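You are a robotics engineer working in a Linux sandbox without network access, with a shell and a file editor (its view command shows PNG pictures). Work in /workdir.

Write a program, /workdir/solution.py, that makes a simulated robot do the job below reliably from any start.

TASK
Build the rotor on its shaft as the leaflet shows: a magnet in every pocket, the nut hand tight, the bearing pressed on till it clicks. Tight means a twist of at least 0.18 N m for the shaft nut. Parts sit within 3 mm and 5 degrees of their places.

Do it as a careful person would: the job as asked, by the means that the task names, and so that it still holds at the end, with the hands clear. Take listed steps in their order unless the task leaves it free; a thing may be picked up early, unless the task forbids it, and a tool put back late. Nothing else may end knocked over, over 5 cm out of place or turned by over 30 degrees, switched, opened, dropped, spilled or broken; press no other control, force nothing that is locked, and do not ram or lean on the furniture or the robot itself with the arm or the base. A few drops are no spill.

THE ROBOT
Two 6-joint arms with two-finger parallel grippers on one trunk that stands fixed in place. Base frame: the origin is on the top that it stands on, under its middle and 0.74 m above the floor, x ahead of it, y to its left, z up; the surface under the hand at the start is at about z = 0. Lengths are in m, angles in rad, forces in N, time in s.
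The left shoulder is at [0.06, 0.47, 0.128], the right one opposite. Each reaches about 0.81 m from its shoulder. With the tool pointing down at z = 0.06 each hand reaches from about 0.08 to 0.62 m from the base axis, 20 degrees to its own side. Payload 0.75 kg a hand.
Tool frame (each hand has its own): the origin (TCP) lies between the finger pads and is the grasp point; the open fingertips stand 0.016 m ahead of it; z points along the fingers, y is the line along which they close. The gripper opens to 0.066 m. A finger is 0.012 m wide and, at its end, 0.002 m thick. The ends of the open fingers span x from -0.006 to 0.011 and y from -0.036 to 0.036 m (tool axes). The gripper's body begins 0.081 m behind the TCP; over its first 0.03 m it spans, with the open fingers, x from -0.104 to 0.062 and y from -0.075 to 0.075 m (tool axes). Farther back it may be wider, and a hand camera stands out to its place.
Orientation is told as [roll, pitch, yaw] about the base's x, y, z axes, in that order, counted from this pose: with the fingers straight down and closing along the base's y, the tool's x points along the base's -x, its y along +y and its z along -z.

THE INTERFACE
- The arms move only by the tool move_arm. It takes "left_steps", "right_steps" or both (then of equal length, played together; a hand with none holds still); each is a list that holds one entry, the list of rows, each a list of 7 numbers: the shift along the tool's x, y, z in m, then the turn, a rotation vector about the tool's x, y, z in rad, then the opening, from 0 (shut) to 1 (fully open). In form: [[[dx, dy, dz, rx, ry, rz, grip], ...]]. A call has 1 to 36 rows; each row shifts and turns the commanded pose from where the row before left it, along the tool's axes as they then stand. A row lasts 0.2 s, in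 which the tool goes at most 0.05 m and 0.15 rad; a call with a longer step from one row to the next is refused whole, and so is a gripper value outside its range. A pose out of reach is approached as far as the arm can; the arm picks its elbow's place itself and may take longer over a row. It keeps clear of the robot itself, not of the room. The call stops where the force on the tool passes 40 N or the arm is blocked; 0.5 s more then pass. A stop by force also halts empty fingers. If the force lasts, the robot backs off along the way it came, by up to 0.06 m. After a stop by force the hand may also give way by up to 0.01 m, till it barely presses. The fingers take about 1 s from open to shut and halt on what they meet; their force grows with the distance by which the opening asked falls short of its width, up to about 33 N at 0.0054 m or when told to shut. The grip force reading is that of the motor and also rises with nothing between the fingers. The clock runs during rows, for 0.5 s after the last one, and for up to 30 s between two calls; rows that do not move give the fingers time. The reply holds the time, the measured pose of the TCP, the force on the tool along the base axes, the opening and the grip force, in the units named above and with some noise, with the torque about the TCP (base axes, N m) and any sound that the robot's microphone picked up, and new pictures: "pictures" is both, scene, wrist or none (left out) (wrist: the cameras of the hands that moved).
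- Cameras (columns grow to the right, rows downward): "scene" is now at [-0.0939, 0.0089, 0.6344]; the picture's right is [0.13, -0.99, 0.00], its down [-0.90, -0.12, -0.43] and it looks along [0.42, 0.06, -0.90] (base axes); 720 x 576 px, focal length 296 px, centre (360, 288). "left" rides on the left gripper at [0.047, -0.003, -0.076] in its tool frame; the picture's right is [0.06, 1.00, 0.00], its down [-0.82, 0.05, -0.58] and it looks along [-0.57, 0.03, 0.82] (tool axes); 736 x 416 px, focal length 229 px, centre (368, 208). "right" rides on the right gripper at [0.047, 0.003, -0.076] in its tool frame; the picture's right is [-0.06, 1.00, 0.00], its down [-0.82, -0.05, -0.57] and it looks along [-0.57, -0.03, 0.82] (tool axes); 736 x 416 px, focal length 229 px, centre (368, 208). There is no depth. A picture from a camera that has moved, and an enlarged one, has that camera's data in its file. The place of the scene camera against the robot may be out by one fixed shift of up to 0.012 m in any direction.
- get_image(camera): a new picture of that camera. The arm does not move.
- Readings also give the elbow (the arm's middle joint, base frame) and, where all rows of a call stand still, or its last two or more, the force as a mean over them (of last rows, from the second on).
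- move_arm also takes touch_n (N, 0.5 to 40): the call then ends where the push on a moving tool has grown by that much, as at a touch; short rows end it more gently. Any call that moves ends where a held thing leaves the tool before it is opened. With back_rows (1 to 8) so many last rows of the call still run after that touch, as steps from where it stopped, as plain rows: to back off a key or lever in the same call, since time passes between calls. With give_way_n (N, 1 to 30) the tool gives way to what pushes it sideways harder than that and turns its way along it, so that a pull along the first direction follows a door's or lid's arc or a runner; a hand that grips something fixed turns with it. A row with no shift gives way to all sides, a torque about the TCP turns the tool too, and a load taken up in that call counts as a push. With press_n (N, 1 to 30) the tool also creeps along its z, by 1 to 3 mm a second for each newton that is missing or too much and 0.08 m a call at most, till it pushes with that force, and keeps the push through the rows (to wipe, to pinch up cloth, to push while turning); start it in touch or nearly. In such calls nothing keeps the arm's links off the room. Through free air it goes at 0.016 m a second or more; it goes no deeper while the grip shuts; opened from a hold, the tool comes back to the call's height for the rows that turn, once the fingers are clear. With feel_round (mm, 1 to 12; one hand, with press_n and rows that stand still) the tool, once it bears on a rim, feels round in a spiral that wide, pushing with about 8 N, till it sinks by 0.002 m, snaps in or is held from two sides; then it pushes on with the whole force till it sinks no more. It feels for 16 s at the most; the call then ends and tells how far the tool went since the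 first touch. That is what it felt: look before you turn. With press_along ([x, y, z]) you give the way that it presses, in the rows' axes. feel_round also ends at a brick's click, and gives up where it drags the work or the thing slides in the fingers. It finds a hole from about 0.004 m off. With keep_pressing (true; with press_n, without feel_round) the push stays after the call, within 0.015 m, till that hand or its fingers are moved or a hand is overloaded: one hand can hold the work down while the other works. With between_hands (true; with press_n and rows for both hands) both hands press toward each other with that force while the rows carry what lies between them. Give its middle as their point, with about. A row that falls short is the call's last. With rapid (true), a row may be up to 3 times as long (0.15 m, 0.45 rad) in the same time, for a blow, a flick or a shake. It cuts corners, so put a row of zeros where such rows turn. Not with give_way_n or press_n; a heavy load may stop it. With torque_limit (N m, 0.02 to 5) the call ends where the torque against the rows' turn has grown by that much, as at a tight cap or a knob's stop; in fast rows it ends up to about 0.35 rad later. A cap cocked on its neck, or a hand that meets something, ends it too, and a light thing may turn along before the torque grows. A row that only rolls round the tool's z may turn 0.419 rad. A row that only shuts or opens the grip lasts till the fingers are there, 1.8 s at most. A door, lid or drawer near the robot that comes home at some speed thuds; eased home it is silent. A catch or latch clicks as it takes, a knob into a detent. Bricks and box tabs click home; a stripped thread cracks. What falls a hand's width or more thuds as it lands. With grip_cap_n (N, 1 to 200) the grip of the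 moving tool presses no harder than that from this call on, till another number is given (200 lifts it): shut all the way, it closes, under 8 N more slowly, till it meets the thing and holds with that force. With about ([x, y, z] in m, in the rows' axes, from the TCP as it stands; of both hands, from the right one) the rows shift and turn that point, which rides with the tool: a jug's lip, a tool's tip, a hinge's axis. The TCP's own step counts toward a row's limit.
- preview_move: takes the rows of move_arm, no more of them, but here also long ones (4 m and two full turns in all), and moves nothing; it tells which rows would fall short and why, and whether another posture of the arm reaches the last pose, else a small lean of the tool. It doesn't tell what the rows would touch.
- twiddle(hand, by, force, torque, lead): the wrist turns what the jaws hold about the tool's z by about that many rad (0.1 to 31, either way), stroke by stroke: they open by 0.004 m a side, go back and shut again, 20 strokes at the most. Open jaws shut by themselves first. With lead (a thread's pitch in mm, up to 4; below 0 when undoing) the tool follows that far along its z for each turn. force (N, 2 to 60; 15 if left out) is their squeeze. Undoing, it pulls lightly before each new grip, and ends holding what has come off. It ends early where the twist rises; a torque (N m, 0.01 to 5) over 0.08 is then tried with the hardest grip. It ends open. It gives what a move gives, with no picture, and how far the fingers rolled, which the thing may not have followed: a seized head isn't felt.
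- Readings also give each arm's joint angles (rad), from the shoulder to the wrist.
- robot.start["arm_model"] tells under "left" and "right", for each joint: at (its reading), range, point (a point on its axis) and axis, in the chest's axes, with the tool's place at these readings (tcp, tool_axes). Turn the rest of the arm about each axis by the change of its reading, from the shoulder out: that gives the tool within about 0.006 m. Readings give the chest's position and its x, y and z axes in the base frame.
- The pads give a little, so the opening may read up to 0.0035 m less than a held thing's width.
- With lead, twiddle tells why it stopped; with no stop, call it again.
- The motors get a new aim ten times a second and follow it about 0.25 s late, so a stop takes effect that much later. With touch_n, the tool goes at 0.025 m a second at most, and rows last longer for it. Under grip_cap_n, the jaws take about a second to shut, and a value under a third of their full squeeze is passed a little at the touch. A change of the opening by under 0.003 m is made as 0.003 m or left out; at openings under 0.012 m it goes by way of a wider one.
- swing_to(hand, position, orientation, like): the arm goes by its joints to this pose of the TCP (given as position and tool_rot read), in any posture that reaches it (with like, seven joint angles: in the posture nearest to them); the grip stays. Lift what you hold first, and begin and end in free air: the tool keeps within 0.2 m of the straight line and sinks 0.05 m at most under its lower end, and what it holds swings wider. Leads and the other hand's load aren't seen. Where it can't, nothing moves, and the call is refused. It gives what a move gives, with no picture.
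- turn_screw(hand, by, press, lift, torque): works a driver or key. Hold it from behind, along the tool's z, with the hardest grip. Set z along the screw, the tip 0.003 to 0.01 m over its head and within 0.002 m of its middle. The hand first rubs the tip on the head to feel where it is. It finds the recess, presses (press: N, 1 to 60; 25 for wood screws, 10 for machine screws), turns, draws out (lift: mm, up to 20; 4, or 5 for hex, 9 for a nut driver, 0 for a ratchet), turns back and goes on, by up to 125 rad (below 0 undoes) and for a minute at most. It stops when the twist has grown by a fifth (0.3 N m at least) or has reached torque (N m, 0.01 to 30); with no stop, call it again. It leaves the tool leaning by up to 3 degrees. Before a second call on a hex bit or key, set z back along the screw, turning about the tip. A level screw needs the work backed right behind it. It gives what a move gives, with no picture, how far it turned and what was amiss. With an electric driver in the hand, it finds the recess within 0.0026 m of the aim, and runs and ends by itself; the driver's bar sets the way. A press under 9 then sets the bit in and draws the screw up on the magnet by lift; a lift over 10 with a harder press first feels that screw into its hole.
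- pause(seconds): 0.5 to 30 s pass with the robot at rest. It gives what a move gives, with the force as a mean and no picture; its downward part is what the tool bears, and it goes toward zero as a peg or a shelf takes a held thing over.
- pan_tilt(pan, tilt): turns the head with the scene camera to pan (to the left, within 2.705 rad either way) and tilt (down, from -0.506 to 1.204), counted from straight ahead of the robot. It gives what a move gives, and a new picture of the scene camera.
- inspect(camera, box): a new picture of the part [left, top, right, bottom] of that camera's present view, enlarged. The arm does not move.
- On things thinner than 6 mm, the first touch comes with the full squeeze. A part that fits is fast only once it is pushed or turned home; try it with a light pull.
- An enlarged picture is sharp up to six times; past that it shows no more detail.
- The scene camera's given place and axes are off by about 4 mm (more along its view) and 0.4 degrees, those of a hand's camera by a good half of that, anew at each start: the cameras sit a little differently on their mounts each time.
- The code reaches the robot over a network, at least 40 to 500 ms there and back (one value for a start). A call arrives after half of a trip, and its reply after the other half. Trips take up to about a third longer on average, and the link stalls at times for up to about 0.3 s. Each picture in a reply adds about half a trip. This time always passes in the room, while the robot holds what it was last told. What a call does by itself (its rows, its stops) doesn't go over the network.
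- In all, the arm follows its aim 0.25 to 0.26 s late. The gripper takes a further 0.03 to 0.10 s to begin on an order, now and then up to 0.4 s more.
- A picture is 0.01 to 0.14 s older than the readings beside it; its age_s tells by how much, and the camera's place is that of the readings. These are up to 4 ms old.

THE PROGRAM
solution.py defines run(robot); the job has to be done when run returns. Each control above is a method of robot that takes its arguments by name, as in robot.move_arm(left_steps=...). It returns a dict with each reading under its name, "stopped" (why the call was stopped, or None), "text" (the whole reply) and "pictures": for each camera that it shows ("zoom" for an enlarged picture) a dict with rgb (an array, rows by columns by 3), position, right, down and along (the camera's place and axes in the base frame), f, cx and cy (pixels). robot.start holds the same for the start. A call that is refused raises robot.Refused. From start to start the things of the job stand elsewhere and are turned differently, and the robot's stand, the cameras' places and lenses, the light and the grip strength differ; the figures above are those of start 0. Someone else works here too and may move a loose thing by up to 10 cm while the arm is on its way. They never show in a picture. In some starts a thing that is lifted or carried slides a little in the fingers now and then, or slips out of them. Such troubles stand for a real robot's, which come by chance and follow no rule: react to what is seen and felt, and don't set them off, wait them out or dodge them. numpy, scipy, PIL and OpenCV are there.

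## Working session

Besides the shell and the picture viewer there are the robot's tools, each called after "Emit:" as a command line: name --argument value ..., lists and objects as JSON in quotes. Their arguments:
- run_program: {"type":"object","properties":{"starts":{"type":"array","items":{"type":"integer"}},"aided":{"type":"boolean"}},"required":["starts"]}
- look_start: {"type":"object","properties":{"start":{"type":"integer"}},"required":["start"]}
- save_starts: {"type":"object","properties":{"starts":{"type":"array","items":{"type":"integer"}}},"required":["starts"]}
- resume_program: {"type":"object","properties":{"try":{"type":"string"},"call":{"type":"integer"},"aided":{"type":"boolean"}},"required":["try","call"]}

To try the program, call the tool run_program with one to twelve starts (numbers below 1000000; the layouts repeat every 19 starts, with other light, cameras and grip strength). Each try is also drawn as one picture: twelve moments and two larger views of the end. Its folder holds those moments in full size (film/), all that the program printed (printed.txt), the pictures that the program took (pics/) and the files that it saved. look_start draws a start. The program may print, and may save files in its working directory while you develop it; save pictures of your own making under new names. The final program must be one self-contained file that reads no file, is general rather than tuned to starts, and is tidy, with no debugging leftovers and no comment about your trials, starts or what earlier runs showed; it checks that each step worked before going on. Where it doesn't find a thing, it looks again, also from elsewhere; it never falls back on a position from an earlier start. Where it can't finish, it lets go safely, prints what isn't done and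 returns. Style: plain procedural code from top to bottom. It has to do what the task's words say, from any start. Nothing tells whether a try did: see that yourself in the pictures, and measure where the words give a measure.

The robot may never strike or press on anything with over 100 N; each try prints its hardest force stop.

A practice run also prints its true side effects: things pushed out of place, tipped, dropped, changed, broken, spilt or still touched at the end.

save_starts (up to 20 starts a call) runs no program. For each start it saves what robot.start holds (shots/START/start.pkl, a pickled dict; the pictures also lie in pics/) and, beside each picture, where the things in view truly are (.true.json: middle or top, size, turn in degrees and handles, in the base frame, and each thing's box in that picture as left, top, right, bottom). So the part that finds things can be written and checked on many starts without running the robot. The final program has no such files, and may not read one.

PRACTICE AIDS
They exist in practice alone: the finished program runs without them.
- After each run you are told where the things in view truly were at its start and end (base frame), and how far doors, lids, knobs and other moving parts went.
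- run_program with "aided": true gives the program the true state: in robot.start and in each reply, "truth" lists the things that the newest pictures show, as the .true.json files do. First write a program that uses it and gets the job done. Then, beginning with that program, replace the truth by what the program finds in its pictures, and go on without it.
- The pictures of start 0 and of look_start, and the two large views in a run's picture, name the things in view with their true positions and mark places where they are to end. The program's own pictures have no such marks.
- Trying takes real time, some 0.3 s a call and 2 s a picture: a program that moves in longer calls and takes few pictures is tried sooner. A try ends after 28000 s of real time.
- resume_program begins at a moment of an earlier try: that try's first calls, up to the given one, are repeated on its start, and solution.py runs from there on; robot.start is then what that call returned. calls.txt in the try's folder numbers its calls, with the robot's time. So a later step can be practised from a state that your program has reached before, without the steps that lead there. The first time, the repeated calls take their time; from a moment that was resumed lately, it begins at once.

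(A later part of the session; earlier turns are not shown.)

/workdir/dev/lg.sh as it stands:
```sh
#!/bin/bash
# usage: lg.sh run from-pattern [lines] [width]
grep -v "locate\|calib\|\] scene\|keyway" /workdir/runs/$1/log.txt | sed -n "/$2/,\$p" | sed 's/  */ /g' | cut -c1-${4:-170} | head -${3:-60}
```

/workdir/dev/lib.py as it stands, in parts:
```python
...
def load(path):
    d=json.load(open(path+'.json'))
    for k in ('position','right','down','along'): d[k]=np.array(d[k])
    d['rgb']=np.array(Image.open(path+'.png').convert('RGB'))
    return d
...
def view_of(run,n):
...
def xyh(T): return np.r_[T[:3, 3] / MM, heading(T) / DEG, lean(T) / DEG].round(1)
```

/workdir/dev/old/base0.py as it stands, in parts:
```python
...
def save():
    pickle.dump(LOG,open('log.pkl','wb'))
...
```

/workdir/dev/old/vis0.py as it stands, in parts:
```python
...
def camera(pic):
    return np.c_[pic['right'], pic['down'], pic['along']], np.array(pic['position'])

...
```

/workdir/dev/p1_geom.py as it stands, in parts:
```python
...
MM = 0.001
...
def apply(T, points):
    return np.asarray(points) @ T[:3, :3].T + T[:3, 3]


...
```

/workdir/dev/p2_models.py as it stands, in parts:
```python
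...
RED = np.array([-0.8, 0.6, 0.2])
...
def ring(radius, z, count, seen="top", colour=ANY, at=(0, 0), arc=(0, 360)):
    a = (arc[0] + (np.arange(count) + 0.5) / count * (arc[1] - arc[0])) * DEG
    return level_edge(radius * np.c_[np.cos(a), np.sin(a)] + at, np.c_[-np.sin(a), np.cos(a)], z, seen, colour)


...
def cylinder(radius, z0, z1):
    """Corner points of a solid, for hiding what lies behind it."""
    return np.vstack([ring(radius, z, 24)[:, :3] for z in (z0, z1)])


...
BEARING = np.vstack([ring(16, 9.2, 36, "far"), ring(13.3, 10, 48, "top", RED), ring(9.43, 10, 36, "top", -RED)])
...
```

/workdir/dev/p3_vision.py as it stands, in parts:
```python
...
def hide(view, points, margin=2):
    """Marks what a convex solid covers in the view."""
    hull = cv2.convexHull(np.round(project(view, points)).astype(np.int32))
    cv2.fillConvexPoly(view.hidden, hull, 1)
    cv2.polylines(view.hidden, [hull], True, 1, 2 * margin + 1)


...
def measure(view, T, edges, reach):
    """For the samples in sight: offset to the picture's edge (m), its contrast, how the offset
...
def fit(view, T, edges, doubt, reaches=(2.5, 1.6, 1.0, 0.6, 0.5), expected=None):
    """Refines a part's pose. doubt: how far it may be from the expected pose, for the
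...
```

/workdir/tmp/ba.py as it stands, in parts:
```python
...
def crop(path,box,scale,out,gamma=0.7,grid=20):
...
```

```bash
cd /workdir; dev/lg.sh 020_start8 "relaxed" 60 190
```

```text
[652 1394s] relaxed z 116.4 F [0.17, -1.93, 2.13] gap 30.8
[653 1396s] open z 114.0 F [1.29, -4.8, 0.46] gap 43.7
[654 1396s] on shaft bearing 0.90 1.00 [ 199.2 -50.6 98.1 -180. 0.1] [(0.105, -107.0)]
[660 1408s] glide z 140.3 [ 0.3 0.3 2.1 -0.2 -0.2 0.1] F [-0.45, 1.05, 0.2] gap 14.6
[661 1410s] glide z 135.1 [ 0.1 -0.3 1.4 -0.1 0. 0.1] F [-0.33, 0.51, 0.57] gap 14.6
[662 1412s] glide z 128.0 [-0. 0.6 -1.3 0.2 0. 0.1] F [1.4, -4.18, 0.84] gap 14.6
[662 1412s] over z 128.0 [-0. 0.6 29.5 0.2 0. 0.1] F [1.4, -4.18, 0.84] gap 14.6
[663 1413s] press 0 z 128.0 [-0. 0.7 1.7 0.2 0. 0.1] F [0.59, -1.53, 0.09] gap 14.6
[664 1416s] press 4 z 128.0 [ 0.3 -0.5 1.7 -0.3 -0.2 0.1] F [0.6, -2.41, 0.89] gap 14.6
[665 1418s] press 8 z 126.2 [ 0.7 -1.5 -0.1 -0.7 -0.3 0. ] F [-0.5, 0.37, 10.99] gap 15.0
[666 1422s] press 12 z 126.1 [ 0.6 -1.5 -0.2 -1.1 -0.3 0. ] F [-1.37, 2.06, 15.39] gap 15.0
[667 1425s] press 16 z 126.1 [ 0.6 -1.7 -0.2 -1.5 -0.4 -0. ] F [-1.54, 5.55, 16.25] gap 15.1
[668 1428s] press 20 z 125.9 [ 1. -2. -0.4 -1.9 -0.6 -0. ] F [-1.59, 5.46, 16.81] gap 15.1
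[669 1432s] >> move_arm ['heard: snap']
[669 1432s] press 24 z 125.0 [ 0.8 -1.8 -1.3 -2.4 -0.8 -0. ] F [-1.74, 4.41, 21.19] gap 15.0
[670 1437s] press 28 z 125.1 [ 0.6 -1.8 -1.2 -2.8 -1. 0. ] F [-2.41, 6.81, 23.99] gap 15.1
[671 1442s] press 32 z 125.2 [ 0.6 -1.8 -1.1 -3.2 -1.1 0. ] F [-4.13, 11.34, 25.29] gap 15.3
[672 1447s] press 36 z 125.1 [ 0.6 -2. -1.2 -3.1 -1.1 0.4] F [-4.24, 12.34, 30.12] gap 15.5
[673 1453s] press 40 z 125.1 [ 0.7 -2.2 -1.2 -3.3 -1.1 0.3] F [-3.66, 12.68, 31.81] gap 15.6
[674 1459s] press 44 z 125.2 [ 0.7 -2.2 -1.1 -3.7 -1.1 0.4] F [-4.78, 14.3, 34.67] gap 15.6
[675 1465s] >> move_arm ['stopped in row 26 (left hand): the force on the tool passed its limit at 44 N (the readings are from after the stop); the commanded pose is now the measured one']
[675 1465s] press 48 z 125.4 [ 1. -2.1 -0.9 -4.1 -1.4 0.4] F [0.7, -0.8, 6.6] gap 15.0
[676 1468s] up z 159.0 F [-1.31, 4.82, -1.5] gap 14.6
[677 1470s] up z 147.6 F [-0.48, 2.73, -0.31] gap 14.6
[679 1472s] on shaft bearing 0.91 1.00 [ 198.9 -50.3 96.4 -180. 0.2] [(0.104, -111.0)]
```

```bash
cd /workdir; python3 - <<'E'
import pickle,numpy as np
np.set_printoptions(precision=3,suppress=True,linewidth=200)
M=pickle.load(open('runs/020_start8/meta.pkl','rb'))
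X=[];Y=[]
for d in M['drives']:
    if not d['done']: continue
    tau=d['J'].T@d['w']; e=(d['aim']-d['q1'])
    X.append(e);Y.append(tau); print(d['n'],'e',(e*1000).round(0),'tau',tau.round(2))
X=np.array(X);Y=np.array(Y)
for j in range(6):
    print(j,np.polyfit(X[:,j],Y[:,j],1))
E
cat start0/pics/000_scene.true.json 2>/dev/null | head -c 600; ls runs/015_start0
```

```text
652 e [ -4. -24.  -4.  13.   1.   2.] tau [ 0.19 -1.21 -1.1   0.09 -0.44 -0.01]
655 e [  1. -20. -29.  14.  13.   2.] tau [-0.1   0.79  0.56 -0.08  0.07 -0.01]
656 e [ -3. -22. -28.  13.   9.   1.] tau [-0.09  0.44  0.02 -0.05 -0.22  0.03]
657 e [ -4. -25. -16.  14.  10.   2.] tau [ 0.05 -0.3  -0.99  0.03 -0.88 -0.  ]
658 e [ -2. -22. -20.  14.  16.  -1.] tau [ 0.   -0.31 -1.06 -0.02 -0.88 -0.  ]
660 e [ -4.  -3. -10.  17.   5.  -1.] tau [ 0.07 -0.15  0.12  0.04  0.2   0.02]
661 e [-3. -4. -5. 14.  3.  0.] tau [ 0.11 -0.33 -0.08  0.01  0.1  -0.01]
662 e [ -3. -20. -11.  14.   5.   0.] tau [-0.16 -0.42 -1.11 -0.03 -0.86  0.01]
663 e [ -3. -20.  -6.  14.  -3.   0.] tau [-0.11  0.02 -0.29 -0.06 -0.26  0.01]
664 e [ -4. -18.   4.  15.  -7.   0.] tau [ 0.04 -0.43 -0.72 -0.   -0.45 -0.02]
665 e [-3.  2.  6. 16. -4.  1.] tau [ 0.2  -5.72 -3.1   0.01  0.19  0.01]
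666 e [-3.  9.  5. 14. -4.  2.] tau [ 0.42 -8.02 -4.03  0.13  0.57  0.01]
667 e [-3. 16.  8. 14. -6.  2.] tau [ 0.04 -8.55 -3.68  0.04  1.15  0.  ]
668 e [-3. 23.  8. 15. -5.  3.] tau [ 0.08 -8.93 -3.96 -0.02  1.03 -0.01]
669 e [-4. 33. -1. 16.  2.  1.] tau [  0.29 -11.16  -5.43  -0.     0.87   0.  ]
670 e [-5. 42. -4. 19.  3. -0.] tau [  0.31 -12.61  -5.76   0.02   1.33  -0.01]
671 e [-6. 51. -6. 18.  4. -1.] tau [  0.54 -13.31  -5.18   0.08   2.22   0.03]
672 e [ -7.  50.   9.  19. -12.  -7.] tau [  0.46 -15.84  -6.42   0.08   2.42   0.04]
673 e [ -6.  56.  13.  18. -16.  -8.] tau [  0.09 -16.75  -6.93  -0.13   2.4    0.05]
674 e [ -6.  64.  12.  16. -18.  -9.] tau [  0.42 -18.16  -7.34  -0.     2.8    0.08]
676 e [ -2.  15. -21.   2.  11.  -4.] tau [-0.01  0.57  1.25  0.01  0.93  0.03]
677 e [ 2.  9.  1. -1. -0. -0.] tau [-0.12  0.07  0.55 -0.01  0.51 -0.01]
0 [-65.863  -0.104]
1 [-206.261   -3.67 ]
2 [-155.561   -3.149]
3 [ 0.924 -0.007]
4 [-80.367   0.601]
5 [-6.344  0.007]
calls.txt
ck_113.pkl
ck_142.pkl
ck_173.pkl
ck_207.pkl
ck_236.pkl
ck_265.pkl
ck_30.pkl
ck_71.pkl
film
film.png
log.txt
meta.pkl
pics
printed.txt
scene_010.jpg
scene_295.jpg
solution.py
```

```bash
cd /workdir; cat > tmp/t11.py <<'E'
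exec(open('/workdir/dev/lib.py').read())
ck=pickle.load(open('runs/019_start8/ck_613.pkl','rb')); S=ck['rest']['stand']; print(xyh(S), ck['arms'][0]['limits'], ck['arms'][0]['at'])
for run,n,z in [('017_start8',585,101),('019_start8',660,100.3),('020_start8',654,100.3),('020_start8',679,98.6),('019_start8',618,0),('019_start8',624,0)]:
    v,m=view_of(run,n)
    T=max(m['items'],key=lambda i:i[0][0])[1]
    if z: hide(v, apply(S, cylinder(6.3, z+10, 122)), 3)
    T=fit(v,T,BEARING,(3,3,5,0.1,0.1,1),(1,.7,.5,.4,.4))
    print(run,n,z,xyh(T),'cam',v.camera[:3,3]/MM)
    # each ring on its own, xy+z free
    for e in (ring(16,9.2,36,'far'),ring(16,9.2,36,'near'),ring(16,0.8,36,'near'),ring(13.3,10,48,'top',RED),ring(9.43,10,36,'top',-RED)):
        o,c,_,_=measure(v,T,e,0.7*MM); print('    ',len(o),np.median(o[c>3]/MM).round(2) if (c>3).any() else None,np.median(c).round(1),end='')
    print()
E
python3 tmp/t11.py; python3 dev/show.py 020_start8 654 679 -c 2 -s 1 -k 1 -o tmp/m2.png;  python3 dev/show.py 019_start8 618 624 -c 2 -s 1 -k 1; python3 -c "
from PIL import Image; import numpy as np
Image.fromarray(np.vstack([np.array(Image.open('/workdir/tmp/'+f)) for f in ('m.png','m2.png')])).save('/workdir/tmp/m.png')"
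```

```text
[ 200.  -51.    0. -180.    0.] [[-3.05  3.05]
 [-1.82  1.22]
 [ 0.03  3.11]
 [-3.05  3.05]
 [-1.83  2.2 ]
 [-3.05  3.05]] [ 0.   -0.33  1.59 -0.    1.9   0.  ]
017_start8 585 101 [198.7 -50.1  97.6 150.    0.2] cam [237.5  -73.53 227.27]
     20 0.01 26.6     12 0.32 14.4     12 0.27 23.7     48 0.02 12.5     25 -0.02 12.6
019_start8 660 100.3 [198.4 -50.2  96.7 150.1   0.3] cam [236.46 -72.93 239.63]
     20 0.03 26.5     12 0.32 15.8     12 0.23 25.4     48 0.01 12.8     25 -0.02 12.7
020_start8 654 100.3 [ 199.1  -50.5   97.8 -179.9    0.1] cam [236.24 -74.14 189.29]
     17 0.22 37.9     13 0.26 19.8     13 0.27 32.6     39 0.02 10.5     25 -0.02 10.6
020_start8 679 98.6 [ 198.8  -50.2   96.  -180.     0.2] cam [234.69 -75.91 222.44]
     21 0.12 28.7     13 0.32 19.9     13 0.26 19.1     48 0.0 12.7     25 -0.02 13.1
019_start8 618 0 [280.3 -17.2  -4.5   0.    0. ] cam [242.11 -13.88 152.9 ]
     21 0.07 20.5     11 -0.55 24.8     11 0.34 8.1     48 0.0 14.8     36 -0.01 15.0
019_start8 624 0 [280.2 -17.2  -3.1  -0.    0.1] cam [237.75 -12.23 101.66]
     21 0.21 20.2     13 0.31 24.7     12 0.34 17.0     48 -0.01 13.9     36 0.0 14.7
```

View /workdir/tmp/m.png

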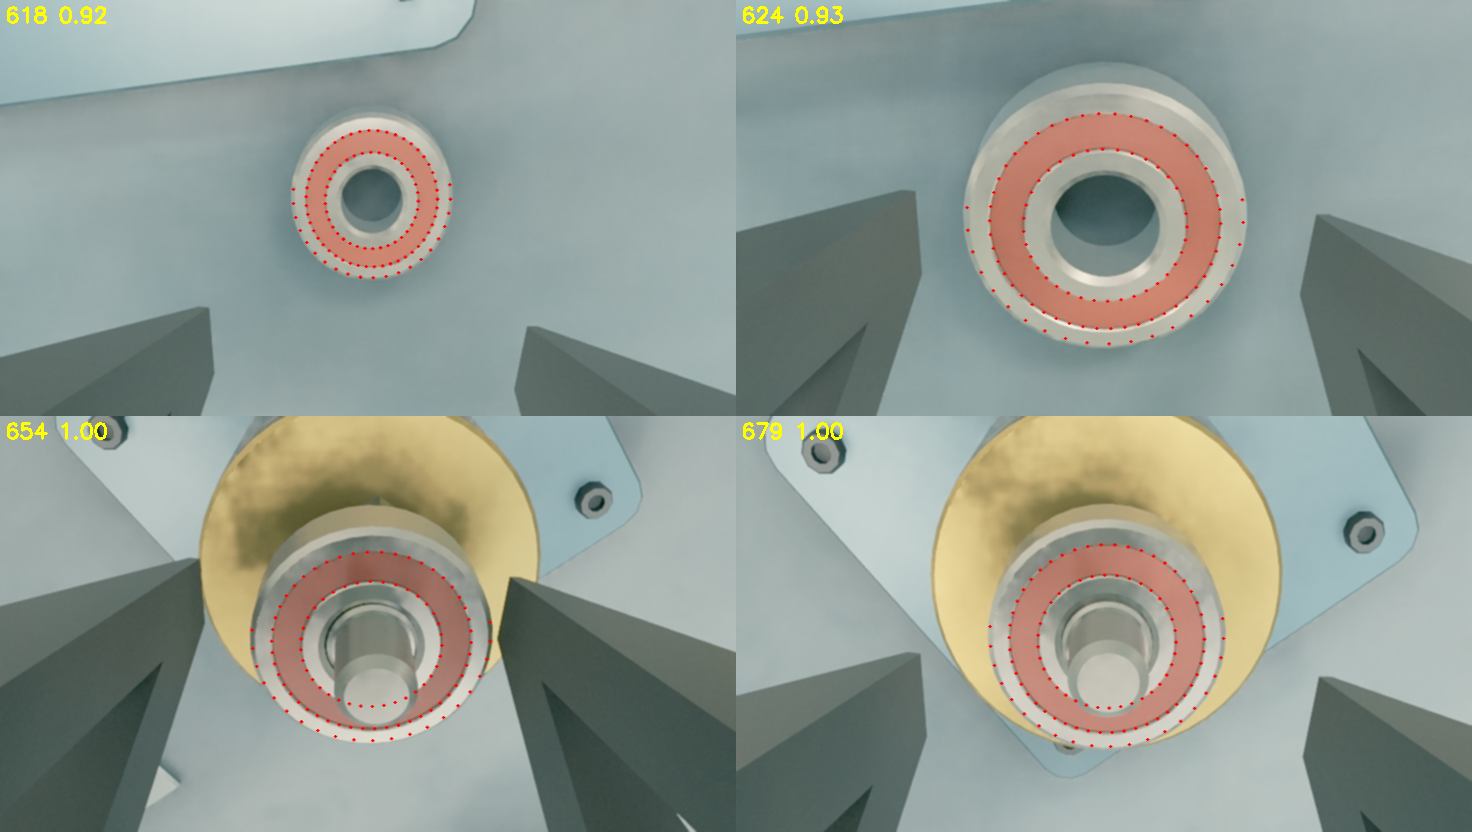

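```bash
cd /workdir; grep -h "lying disc\|lying stack\|lying nut" runs/01[345]*/log.txt | sed 's/  */ /g' | awk '{$1="";$2="";print}' | sed 's/.*lying//' | sort | awk '{printf "%s | ", $0} NR%3==0{print ""}' | head -40; echo; grep -h "\] stack \|reached" runs/015_start8/log.txt runs/015_start0/log.txt runs/014_start0/log.txt | sed 's/  */ /g' | awk '{printf "%s | ", $0} NR%3==0{print ""}'
```

```text
 disc 0.84 [209.7 234.3 13.3 0. 0.1] |  disc 0.84 [210.1 138.8 13. 0. 0.2] |  disc 0.85 [209.4 234.3 13.5 -0. 0.1] | 
 disc 0.87 [209.4 234.2 13.5 -0. 0.2] |  disc 0.87 [209.7 234.5 13.1 -0. 0.2] |  disc 0.89 [167.3 295.3 13.7 0. 0.2] | 
 disc 0.93 [124.3 226. 13.7 0.1 0.1] |  disc 0.93 [205.6 245.8 13.6 0. 0.2] |  disc 0.96 [209.8 138.8 13.3 -0. 0.1] | 
 disc 0.98 [123.9 225.4 13.2 -0. 0.1] |  disc 0.98 [163.7 187.4 13.3 -0. 0.1] |  disc 0.98 [164.5 186.7 13.1 0. 0.2] | 
 disc 0.98 [167.1 295.2 13.3 -0. 0.1] |  disc 1.00 [164.8 92.1 13.2 -0. 0.1] |  disc 1.00 [165. 91.4 13.1 -0. 0.1] | 
 disc 1.00 [205.7 245.5 12.9 0. 0.2] |  nut 0.88 [339.1 -99.9 -3.4 53.6 0.1] |  nut 0.94 [ 339. -100.2 -3.4 53.6 0.1] | 
 nut 0.95 [ 339.3 -100.1 -3. -6.4 0.1] |  nut 0.98 [ 281.6 -116.6 -0.5 34.9 0. ] |  nut 0.98 [ 339.1 -100.2 -3.7 -6.5 0.2] | 
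 nut 1.00 [ 281.8 -116.4 -0.3 34.8 0. ] |  stack 0.18 [362.7 -64.7 -1.6 37.8 0. ] |  stack 0.97 [297.8 132.1 -0.7 12. 0.1] | 
 stack 0.97 [343.5 37. -2.2 38.3 0.4] |  stack 0.98 [ 26.4 251.5 -0.3 7.5 0.2] |  stack 0.98 [315.1 61.4 -0.6 45.9 0.2] | 
 stack 0.98 [315.4 61.1 -0.7 45.9 0.3] |  stack 0.98 [345.2 37.1 -0.1 37.8 0.1] |  stack 0.99 [ 26.5 251.5 -0.3 7.6 0.1] | 
 stack 0.99 [297.7 132.2 -0.8 12. 0.3] |  stack 0.99 [342.7 36.5 -2.3 38.1 0.6] |  stack 1.00 [345.2 37.1 -0.3 37.9 0.1] | 

[ 73 162s] reached 42.1403700134966 | [116 247s] reached 49.18469207402491 | [142 293s] stack 1.00 [200.8 -51.2 49.7 179.6 0.2] | 
[153 319s] reached 80.19987057731655 | [156 321s] stack 0.99 [200.2 -51.7 49. 179.8 0.2] | [166 346s] reached 79.94879045313638 | 
[169 348s] stack 1.00 [200.3 -51.6 48.9 179.6 0.3] | [180 373s] reached 80.29332891099867 | [183 376s] stack 0.95 [200.3 -52. 48.3 178.9 0.3] | 
[191 396s] reached 80.28321462756969 | [194 399s] stack 1.00 [200.4 -51.5 48.7 178.4 0.2] | [203 422s] reached 79.9962591597296 | 
[206 424s] stack 0.99 [200.6 -51.6 48.9 178.2 0.2] | [219 454s] reached 69.490280913343 | [241 491s] stack 0.97 [200.5 -50.8 49.4 178.4 0.1] | 
[252 517s] reached 82.22685038492445 | [255 520s] stack 1.00 [199.9 -51.5 49.2 178.9 0.2] | [261 532s] reached 69.83149568215823 | 
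[285 576s] stack 0.96 [200.3 -51. 49.2 178.7 0.1] | [296 597s] reached 72.64634100502056 | [322 640s] stack 1.00 [200.2 -51.5 49.3 179.2 0.1] | 
[332 659s] reached 71.49316970046962 | [357 705s] stack 0.92 [200.4 -51.3 49.6 178.9 0. ] | [369 733s] reached 79.44761875076051 | 
[372 735s] stack 0.96 [200. -51.6 49.3 179. 0.1] | [378 747s] reached 70.76581316729211 | [400 785s] stack 0.97 [200.4 -51.9 49.4 179. 0.2] | 
[405 795s] reached 73.12595574754337 | [454 906s] reached 81.99288002239966 | [489 981s] reached 95.59502381953241 range -165.0 165.0 [[0.2, -0.05, 0.101]] | 
[ 69 128s] reached 43.226779139462984 | [111 201s] reached 49.56104918312179 | [134 238s] stack 1.00 [243. -4.3 49.4 179.6 0.1] | 
[140 248s] reached 72.74424330366328 | [162 281s] stack 0.96 [242.7 -4.1 49.6 179.7 0.3] | [171 302s] reached 67.62817650748494 | 
[195 341s] stack 0.98 [242.6 -4.7 49.5 179. 0.1] | [205 358s] reached 72.40494851010767 | [228 391s] stack 0.87 [242.4 -4.8 49.3 179.2 0.1] | 
[234 407s] reached 74.91234408860802 | [258 448s] stack 0.96 [242.4 -5. 49.5 178.7 0.1] | [263 458s] reached 73.75838513810507 | 
[396 755s] reached 99.82084435496502 | 
```

```bash
cd /workdir; dev/lg.sh 015_start8 "magnet 1" 200 150 | grep "held\|over\|lower\|wiggled\|=====" | sed 's/gap.*//' | head -64
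```

```text
[118 252s] ===== magnet 1 checkpoint 118
[136 284s] held magnet 0.81 0.86 [-0. -0.1 -0.1 -0. -0. 0.1] in hand [ 3.79 -0.12 29.43] at [ 171.3 -192.4 4.9 -0.3 0.1]
[141 293s] held magnet 0.70 0.86 [ 1.8 -0. 2.6 0.1 4.3 0.2] in hand [ 5.57 -0.17 32.01] at [180. -62.2 101.4 30. 4.3]
[149 306s] over z 116.1 [-0.4 0.1 0. -0.1 0.3 0.1] F [0.27, 1.29, -0.06] 
[150 308s] lower 78.8 z 112.6 [ 0.1 1. 1.5 0.3 0. -0.3] F [-0.35, -0.84, 6.95] 
[151 310s] lower 75.2 z 112.5 [ 0.1 1.3 5. 0.7 -0.3 -0.2] F [-1.12, -1.6, 12.81] 
[152 316s] wiggled z 113.2 [ 0.6 1. 4.7 0.6 -0.1 -0.3] F [0.36, 1.42, -0.88] 
[153 319s] lower 75.8 z 112.6 [ 1. 0.5 4.4 0.5 -0.4 0. ] F [-0.3, 0.59, 9.32] 
[155 321s] held magnet 0.69 0.73 [-0. -0. -0. 0.1 -0. -0.3] in hand [ 5.57 -0.21 31.99] at [182.3 -62.3 101.8 30.6 0.4]
[161 331s] over z 116.4 [-0.3 -0.3 0.4 -0.1 0. -0. ] F [-0.26, 0.44, 0.27] 
[162 333s] lower 79.1 z 112.6 [-0.1 0.3 1.2 -0. 0.1 0. ] F [-0.23, 0.16, 4.62] 
[163 335s] lower 75.3 z 112.4 [ 0.6 1.1 4.8 0.6 -0.2 0.1] F [-1.98, -3.54, 14.97] 
[164 341s] wiggled z 114.9 [-0.1 0.6 6.6 0.7 -0.3 -0.4] F [-0.54, -1.38, -1.63] 
[165 343s] lower 77.6 z 112.4 [-0.1 1. 2.5 0.4 -0.1 0.3] F [-1.35, -2.42, 4.82] 
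[166 346s] lower 75.0 z 112.3 [ 0.1 1.2 4.9 0.4 -0.1 0.2] F [-1.37, -1.96, 11.74] 
[168 348s] held magnet 0.69 0.72 [-0.1 -0. -0. 0.1 0.1 0. ] in hand [ 5.49 -0.26 31.94] at [182.8 -60.6 100.9 30.1 0.3]
[176 361s] over z 115.8 [-0.4 -0.3 -0.2 -0.2 -0.2 -0.2] F [0.34, 0.73, -0.97] 
[177 363s] lower 78.5 z 112.7 [ 0.3 -0.5 1.9 0.1 -0.1 -0. ] F [-0.01, 0.67, 3.21] 
[178 365s] lower 75.4 z 112.6 [ 0.3 -0.1 4.9 0.2 -0.1 -0. ] F [-1.43, -3.53, 11.0] 
[179 371s] wiggled z 113.6 [-0.4 0.4 5. 0.9 0. 0.1] F [0.43, 0.42, -1.57] 
[180 373s] lower 76.3 z 112.6 [-0.3 0.6 4. 0.2 -0. -0. ] F [-1.61, -5.37, 6.6] 
[182 376s] held magnet 0.69 0.76 [-0.1 -0. 0. 0.1 0. 0.1] in hand [ 5.43 -0.28 31.96] at [181.9 -61.9 103. 29.6 0.4]
[187 384s] over z 116.3 [-0.4 0.1 0.3 0.2 0. 0.1] F [0.36, 1.75, 0.69] 
[188 386s] lower 79.0 z 112.2 [-0.8 0.9 1. -0.1 0.1 0.2] F [-0.48, -0.39, 1.51] 
[189 388s] lower 75.0 z 112.1 [-1.1 0.9 4.8 0.2 0.1 0. ] F [-1.67, -3.2, 8.77] 
[190 394s] wiggled z 113.7 [ 0. 0.7 5.6 0.6 0.1 -0.1] F [0.5, 0.0, -1.67] 
[191 396s] lower 76.4 z 112.6 [0.2 0.7 3.9 0.5 0.1 0.2] F [-0.78, -1.94, 5.36] 
[193 399s] held magnet 0.70 0.75 [-0.1 -0. 0. 0.1 0.1 0.1] in hand [ 5.37 -0.31 31.99] at [181.6 -60.5 104.2 29.9 0.2]
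[199 409s] over z 116.3 [ 0.1 0. 0.3 0.2 -0. -0.3] F [-0.28, 0.42, 1.2] 
[200 411s] lower 79.0 z 112.5 [ 0.1 -0.3 1.3 -0.2 0.1 -0.3] F [-0.17, -0.54, 6.06] 
[201 413s] lower 75.2 z 112.3 [ 0.3 0.6 4.7 0.3 -0. -0.3] F [-1.31, -4.06, 15.01] 
[202 419s] wiggled z 112.6 [ 0.5 1.2 4.3 0.7 -0.2 0.1] F [0.34, 0.19, -1.06] 
[203 422s] lower 75.3 z 112.3 [ 0.2 1.1 4.7 0.6 -0.2 0.1] F [-0.47, -0.82, 8.19] 
[205 424s] held magnet 0.70 0.76 [ 0.1 -0. -0.2 0.1 0. 0. ] in hand [ 5.42 -0.36 31.82] at [182.6 -61.4 101.2 30. 0.3]
[214 439s] over z 117.1 [-0.1 0. 1.2 0.1 -0.2 0. ] F [0.07, 0.52, -0.2] 
[215 441s] lower 79.9 z 114.2 [-0.7 -0.9 2.1 0.1 -0. 0. ] F [0.23, 0.67, 0.8] 
[216 443s] lower 77.0 z 111.6 [-0.8 -0.4 2.4 0.2 0.1 0.2] F [-1.13, -0.95, 3.45] 
[217 445s] lower 74.4 z 110.0 [-1.2 -0.3 3.5 0.1 0.2 0.2] F [-2.08, -4.28, 6.98] 
[218 452s] wiggled z 104.9 [-1.3 -0.3 -1.1 -0. 0.2 0.2] F [-0.31, -0.67, -1.95] 
[219 454s] lower 69.7 z 101.6 [-1.2 -0.5 -0.2 -0.1 0.2 -0. ] F [-1.01, -0.3, 1.38] 
[221 458s] ===== magnet 2 checkpoint 221
[235 480s] held magnet 0.72 0.79 [ 0.9 -0.1 0.5 -0. -0. 0.1] in hand [ 3.95 -0.08 30.23] at [ 226.4 -192. 6.4 -0.3 0. ]
[240 491s] held magnet 0.78 0.85 [-1. -0.1 1.1 -0.1 -0.7 -0.1] in hand [ 2.92 -0.19 31.34] at [200. -71. 103.1 90.2 0.5]
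[248 505s] over z 116.2 [-0. -0.2 1.2 -0.1 -0.1 -0. ] F [-0.52, -1.41, -1.06] 
[249 507s] lower 79.9 z 113.8 [ 0.3 1.1 2.6 -0. -0.1 -0. ] F [-0.11, -0.61, 3.79] 
[250 509s] lower 77.5 z 113.8 [ 0.6 1.6 5. 0.2 -0.1 0. ] F [-0.3, 0.25, 7.55] 
[251 515s] wiggled z 113.8 [ 0.1 0.2 4. 0.7 -0.4 -0.3] F [0.04, 0.12, -0.51] 
[252 517s] lower 77.4 z 113.6 [ 0.2 0.4 4.8 0.6 -0.3 -0.1] F [-1.72, -3.38, 7.82] 
[254 520s] held magnet 0.77 0.82 [-0.3 0. 0.6 -0. -0. -0.1] in hand [ 2.63 -0.17 31.91] at [199. -71.7 97.9 90.1 0.2]
[258 526s] over z 115.2 [ 0.3 -0.4 -0.4 -0.2 0. 0.1] F [-0.09, 0.56, 1.03] 
[259 528s] lower 78.3 z 112.7 [0.2 0.4 2.5 0.2 0.1 0.1] F [-0.63, -2.5, 10.73] 
[260 530s] lower 75.8 z 106.5 [ 0. -0.4 -1.1 0.2 -0.2 0. ] F [0.45, 0.15, 2.92] 
[261 532s] lower 69.7 z 101.7 [-0.1 -0.4 0.1 0.1 -0. 0. ] F [0.44, 0.58, 0.57] 
[263 537s] ===== magnet 3 checkpoint 263
[279 563s] held magnet 0.80 0.82 [ 0.1 -0.1 0.2 -0. 0. 0.1] in hand [ 3.61 -0.14 30.84] at [ 171.2 -242.2 5.4 0.1 0.1]
[284 576s] held magnet 0.72 0.78 [-0.5 -0. -0.1 0. -0.9 -0.1] in hand [ 3.11 -0.18 30.77] at [218.5 -60.3 102.3 150.6 0.9]
[293 591s] over z 114.9 [-0.2 0.1 0.5 0.1 -0.2 -0.2] F [0.05, 0.11, -0.06] 
[294 593s] lower 79.2 z 110.3 [-0.3 -0.9 0.5 0.2 -0.1 0.1] F [0.72, 0.78, 1.37] 
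[295 595s] lower 74.6 z 106.7 [ 0.1 -0.5 1.4 0.2 -0.1 0.1] F [0.02, 0.11, 0.63] 
[296 597s] lower 71.0 z 103.3 [ 0.1 -0.8 1.6 0.2 -0.1 0.2] F [0.36, 0.25, 0.99] 
[298 601s] ===== magnet 4 checkpoint 298
[316 630s] held magnet 0.78 0.86 [ 0.4 -0.2 0.2 0. 0.2 0.1] in hand [ 3.24 -0.22 30.52] at [ 228.4 -242.6 4.4 -0.3 0.3]
[321 640s] held magnet 0.77 0.85 [-0.2 -0. -0.5 0. -0.7 -0.1] in hand [ 3.01 -0.22 30.05] at [217.7 -40.9 99. 30.1 1.2]
[329 653s] over z 114.0 [-0.3 0.2 0.2 -0.2 -0.1 0.1] F [-0.31, -0.63, -0.72] 
```

```bash
cd /workdir; python3 dev/show.py 015_start8 $(grep "lying disc" runs/015_start8/log.txt | sed 's/\[ *//' | awk '{print $1}' | sed -n '3p') 357 400 -c 3 -s 0.8 -r; grep "lying disc" runs/015_start8/log.txt; python3 - <<'E'
from PIL import Image
import glob
im=Image.open(glob.glob('/workdir/runs/015_start0/scene_295.jpg')[0]); print(im.size)
a=im.crop((700,620,1650,1020)).resize((1766,744))
b=Image.open('/workdir/tmp/m.png')
c=Image.new('RGB',(1766,744+b.size[1])); c.paste(b,(0,0)); c.paste(a,(0,b.size[1])); c.save('/workdir/tmp/m.png')
E
```

```text
[ 34    73s] lying disc 0.98 [164.5 186.7  13.1   0.    0.2]
[ 39    83s] lying disc 0.98 [163.7 187.4  13.3  -0.    0.1]
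[412   811s] lying disc 1.00 [165.   91.4  13.1  -0.    0.1]
[419   824s] lying disc 1.00 [164.8  92.1  13.2  -0.    0.1]
(2160, 1728)
```

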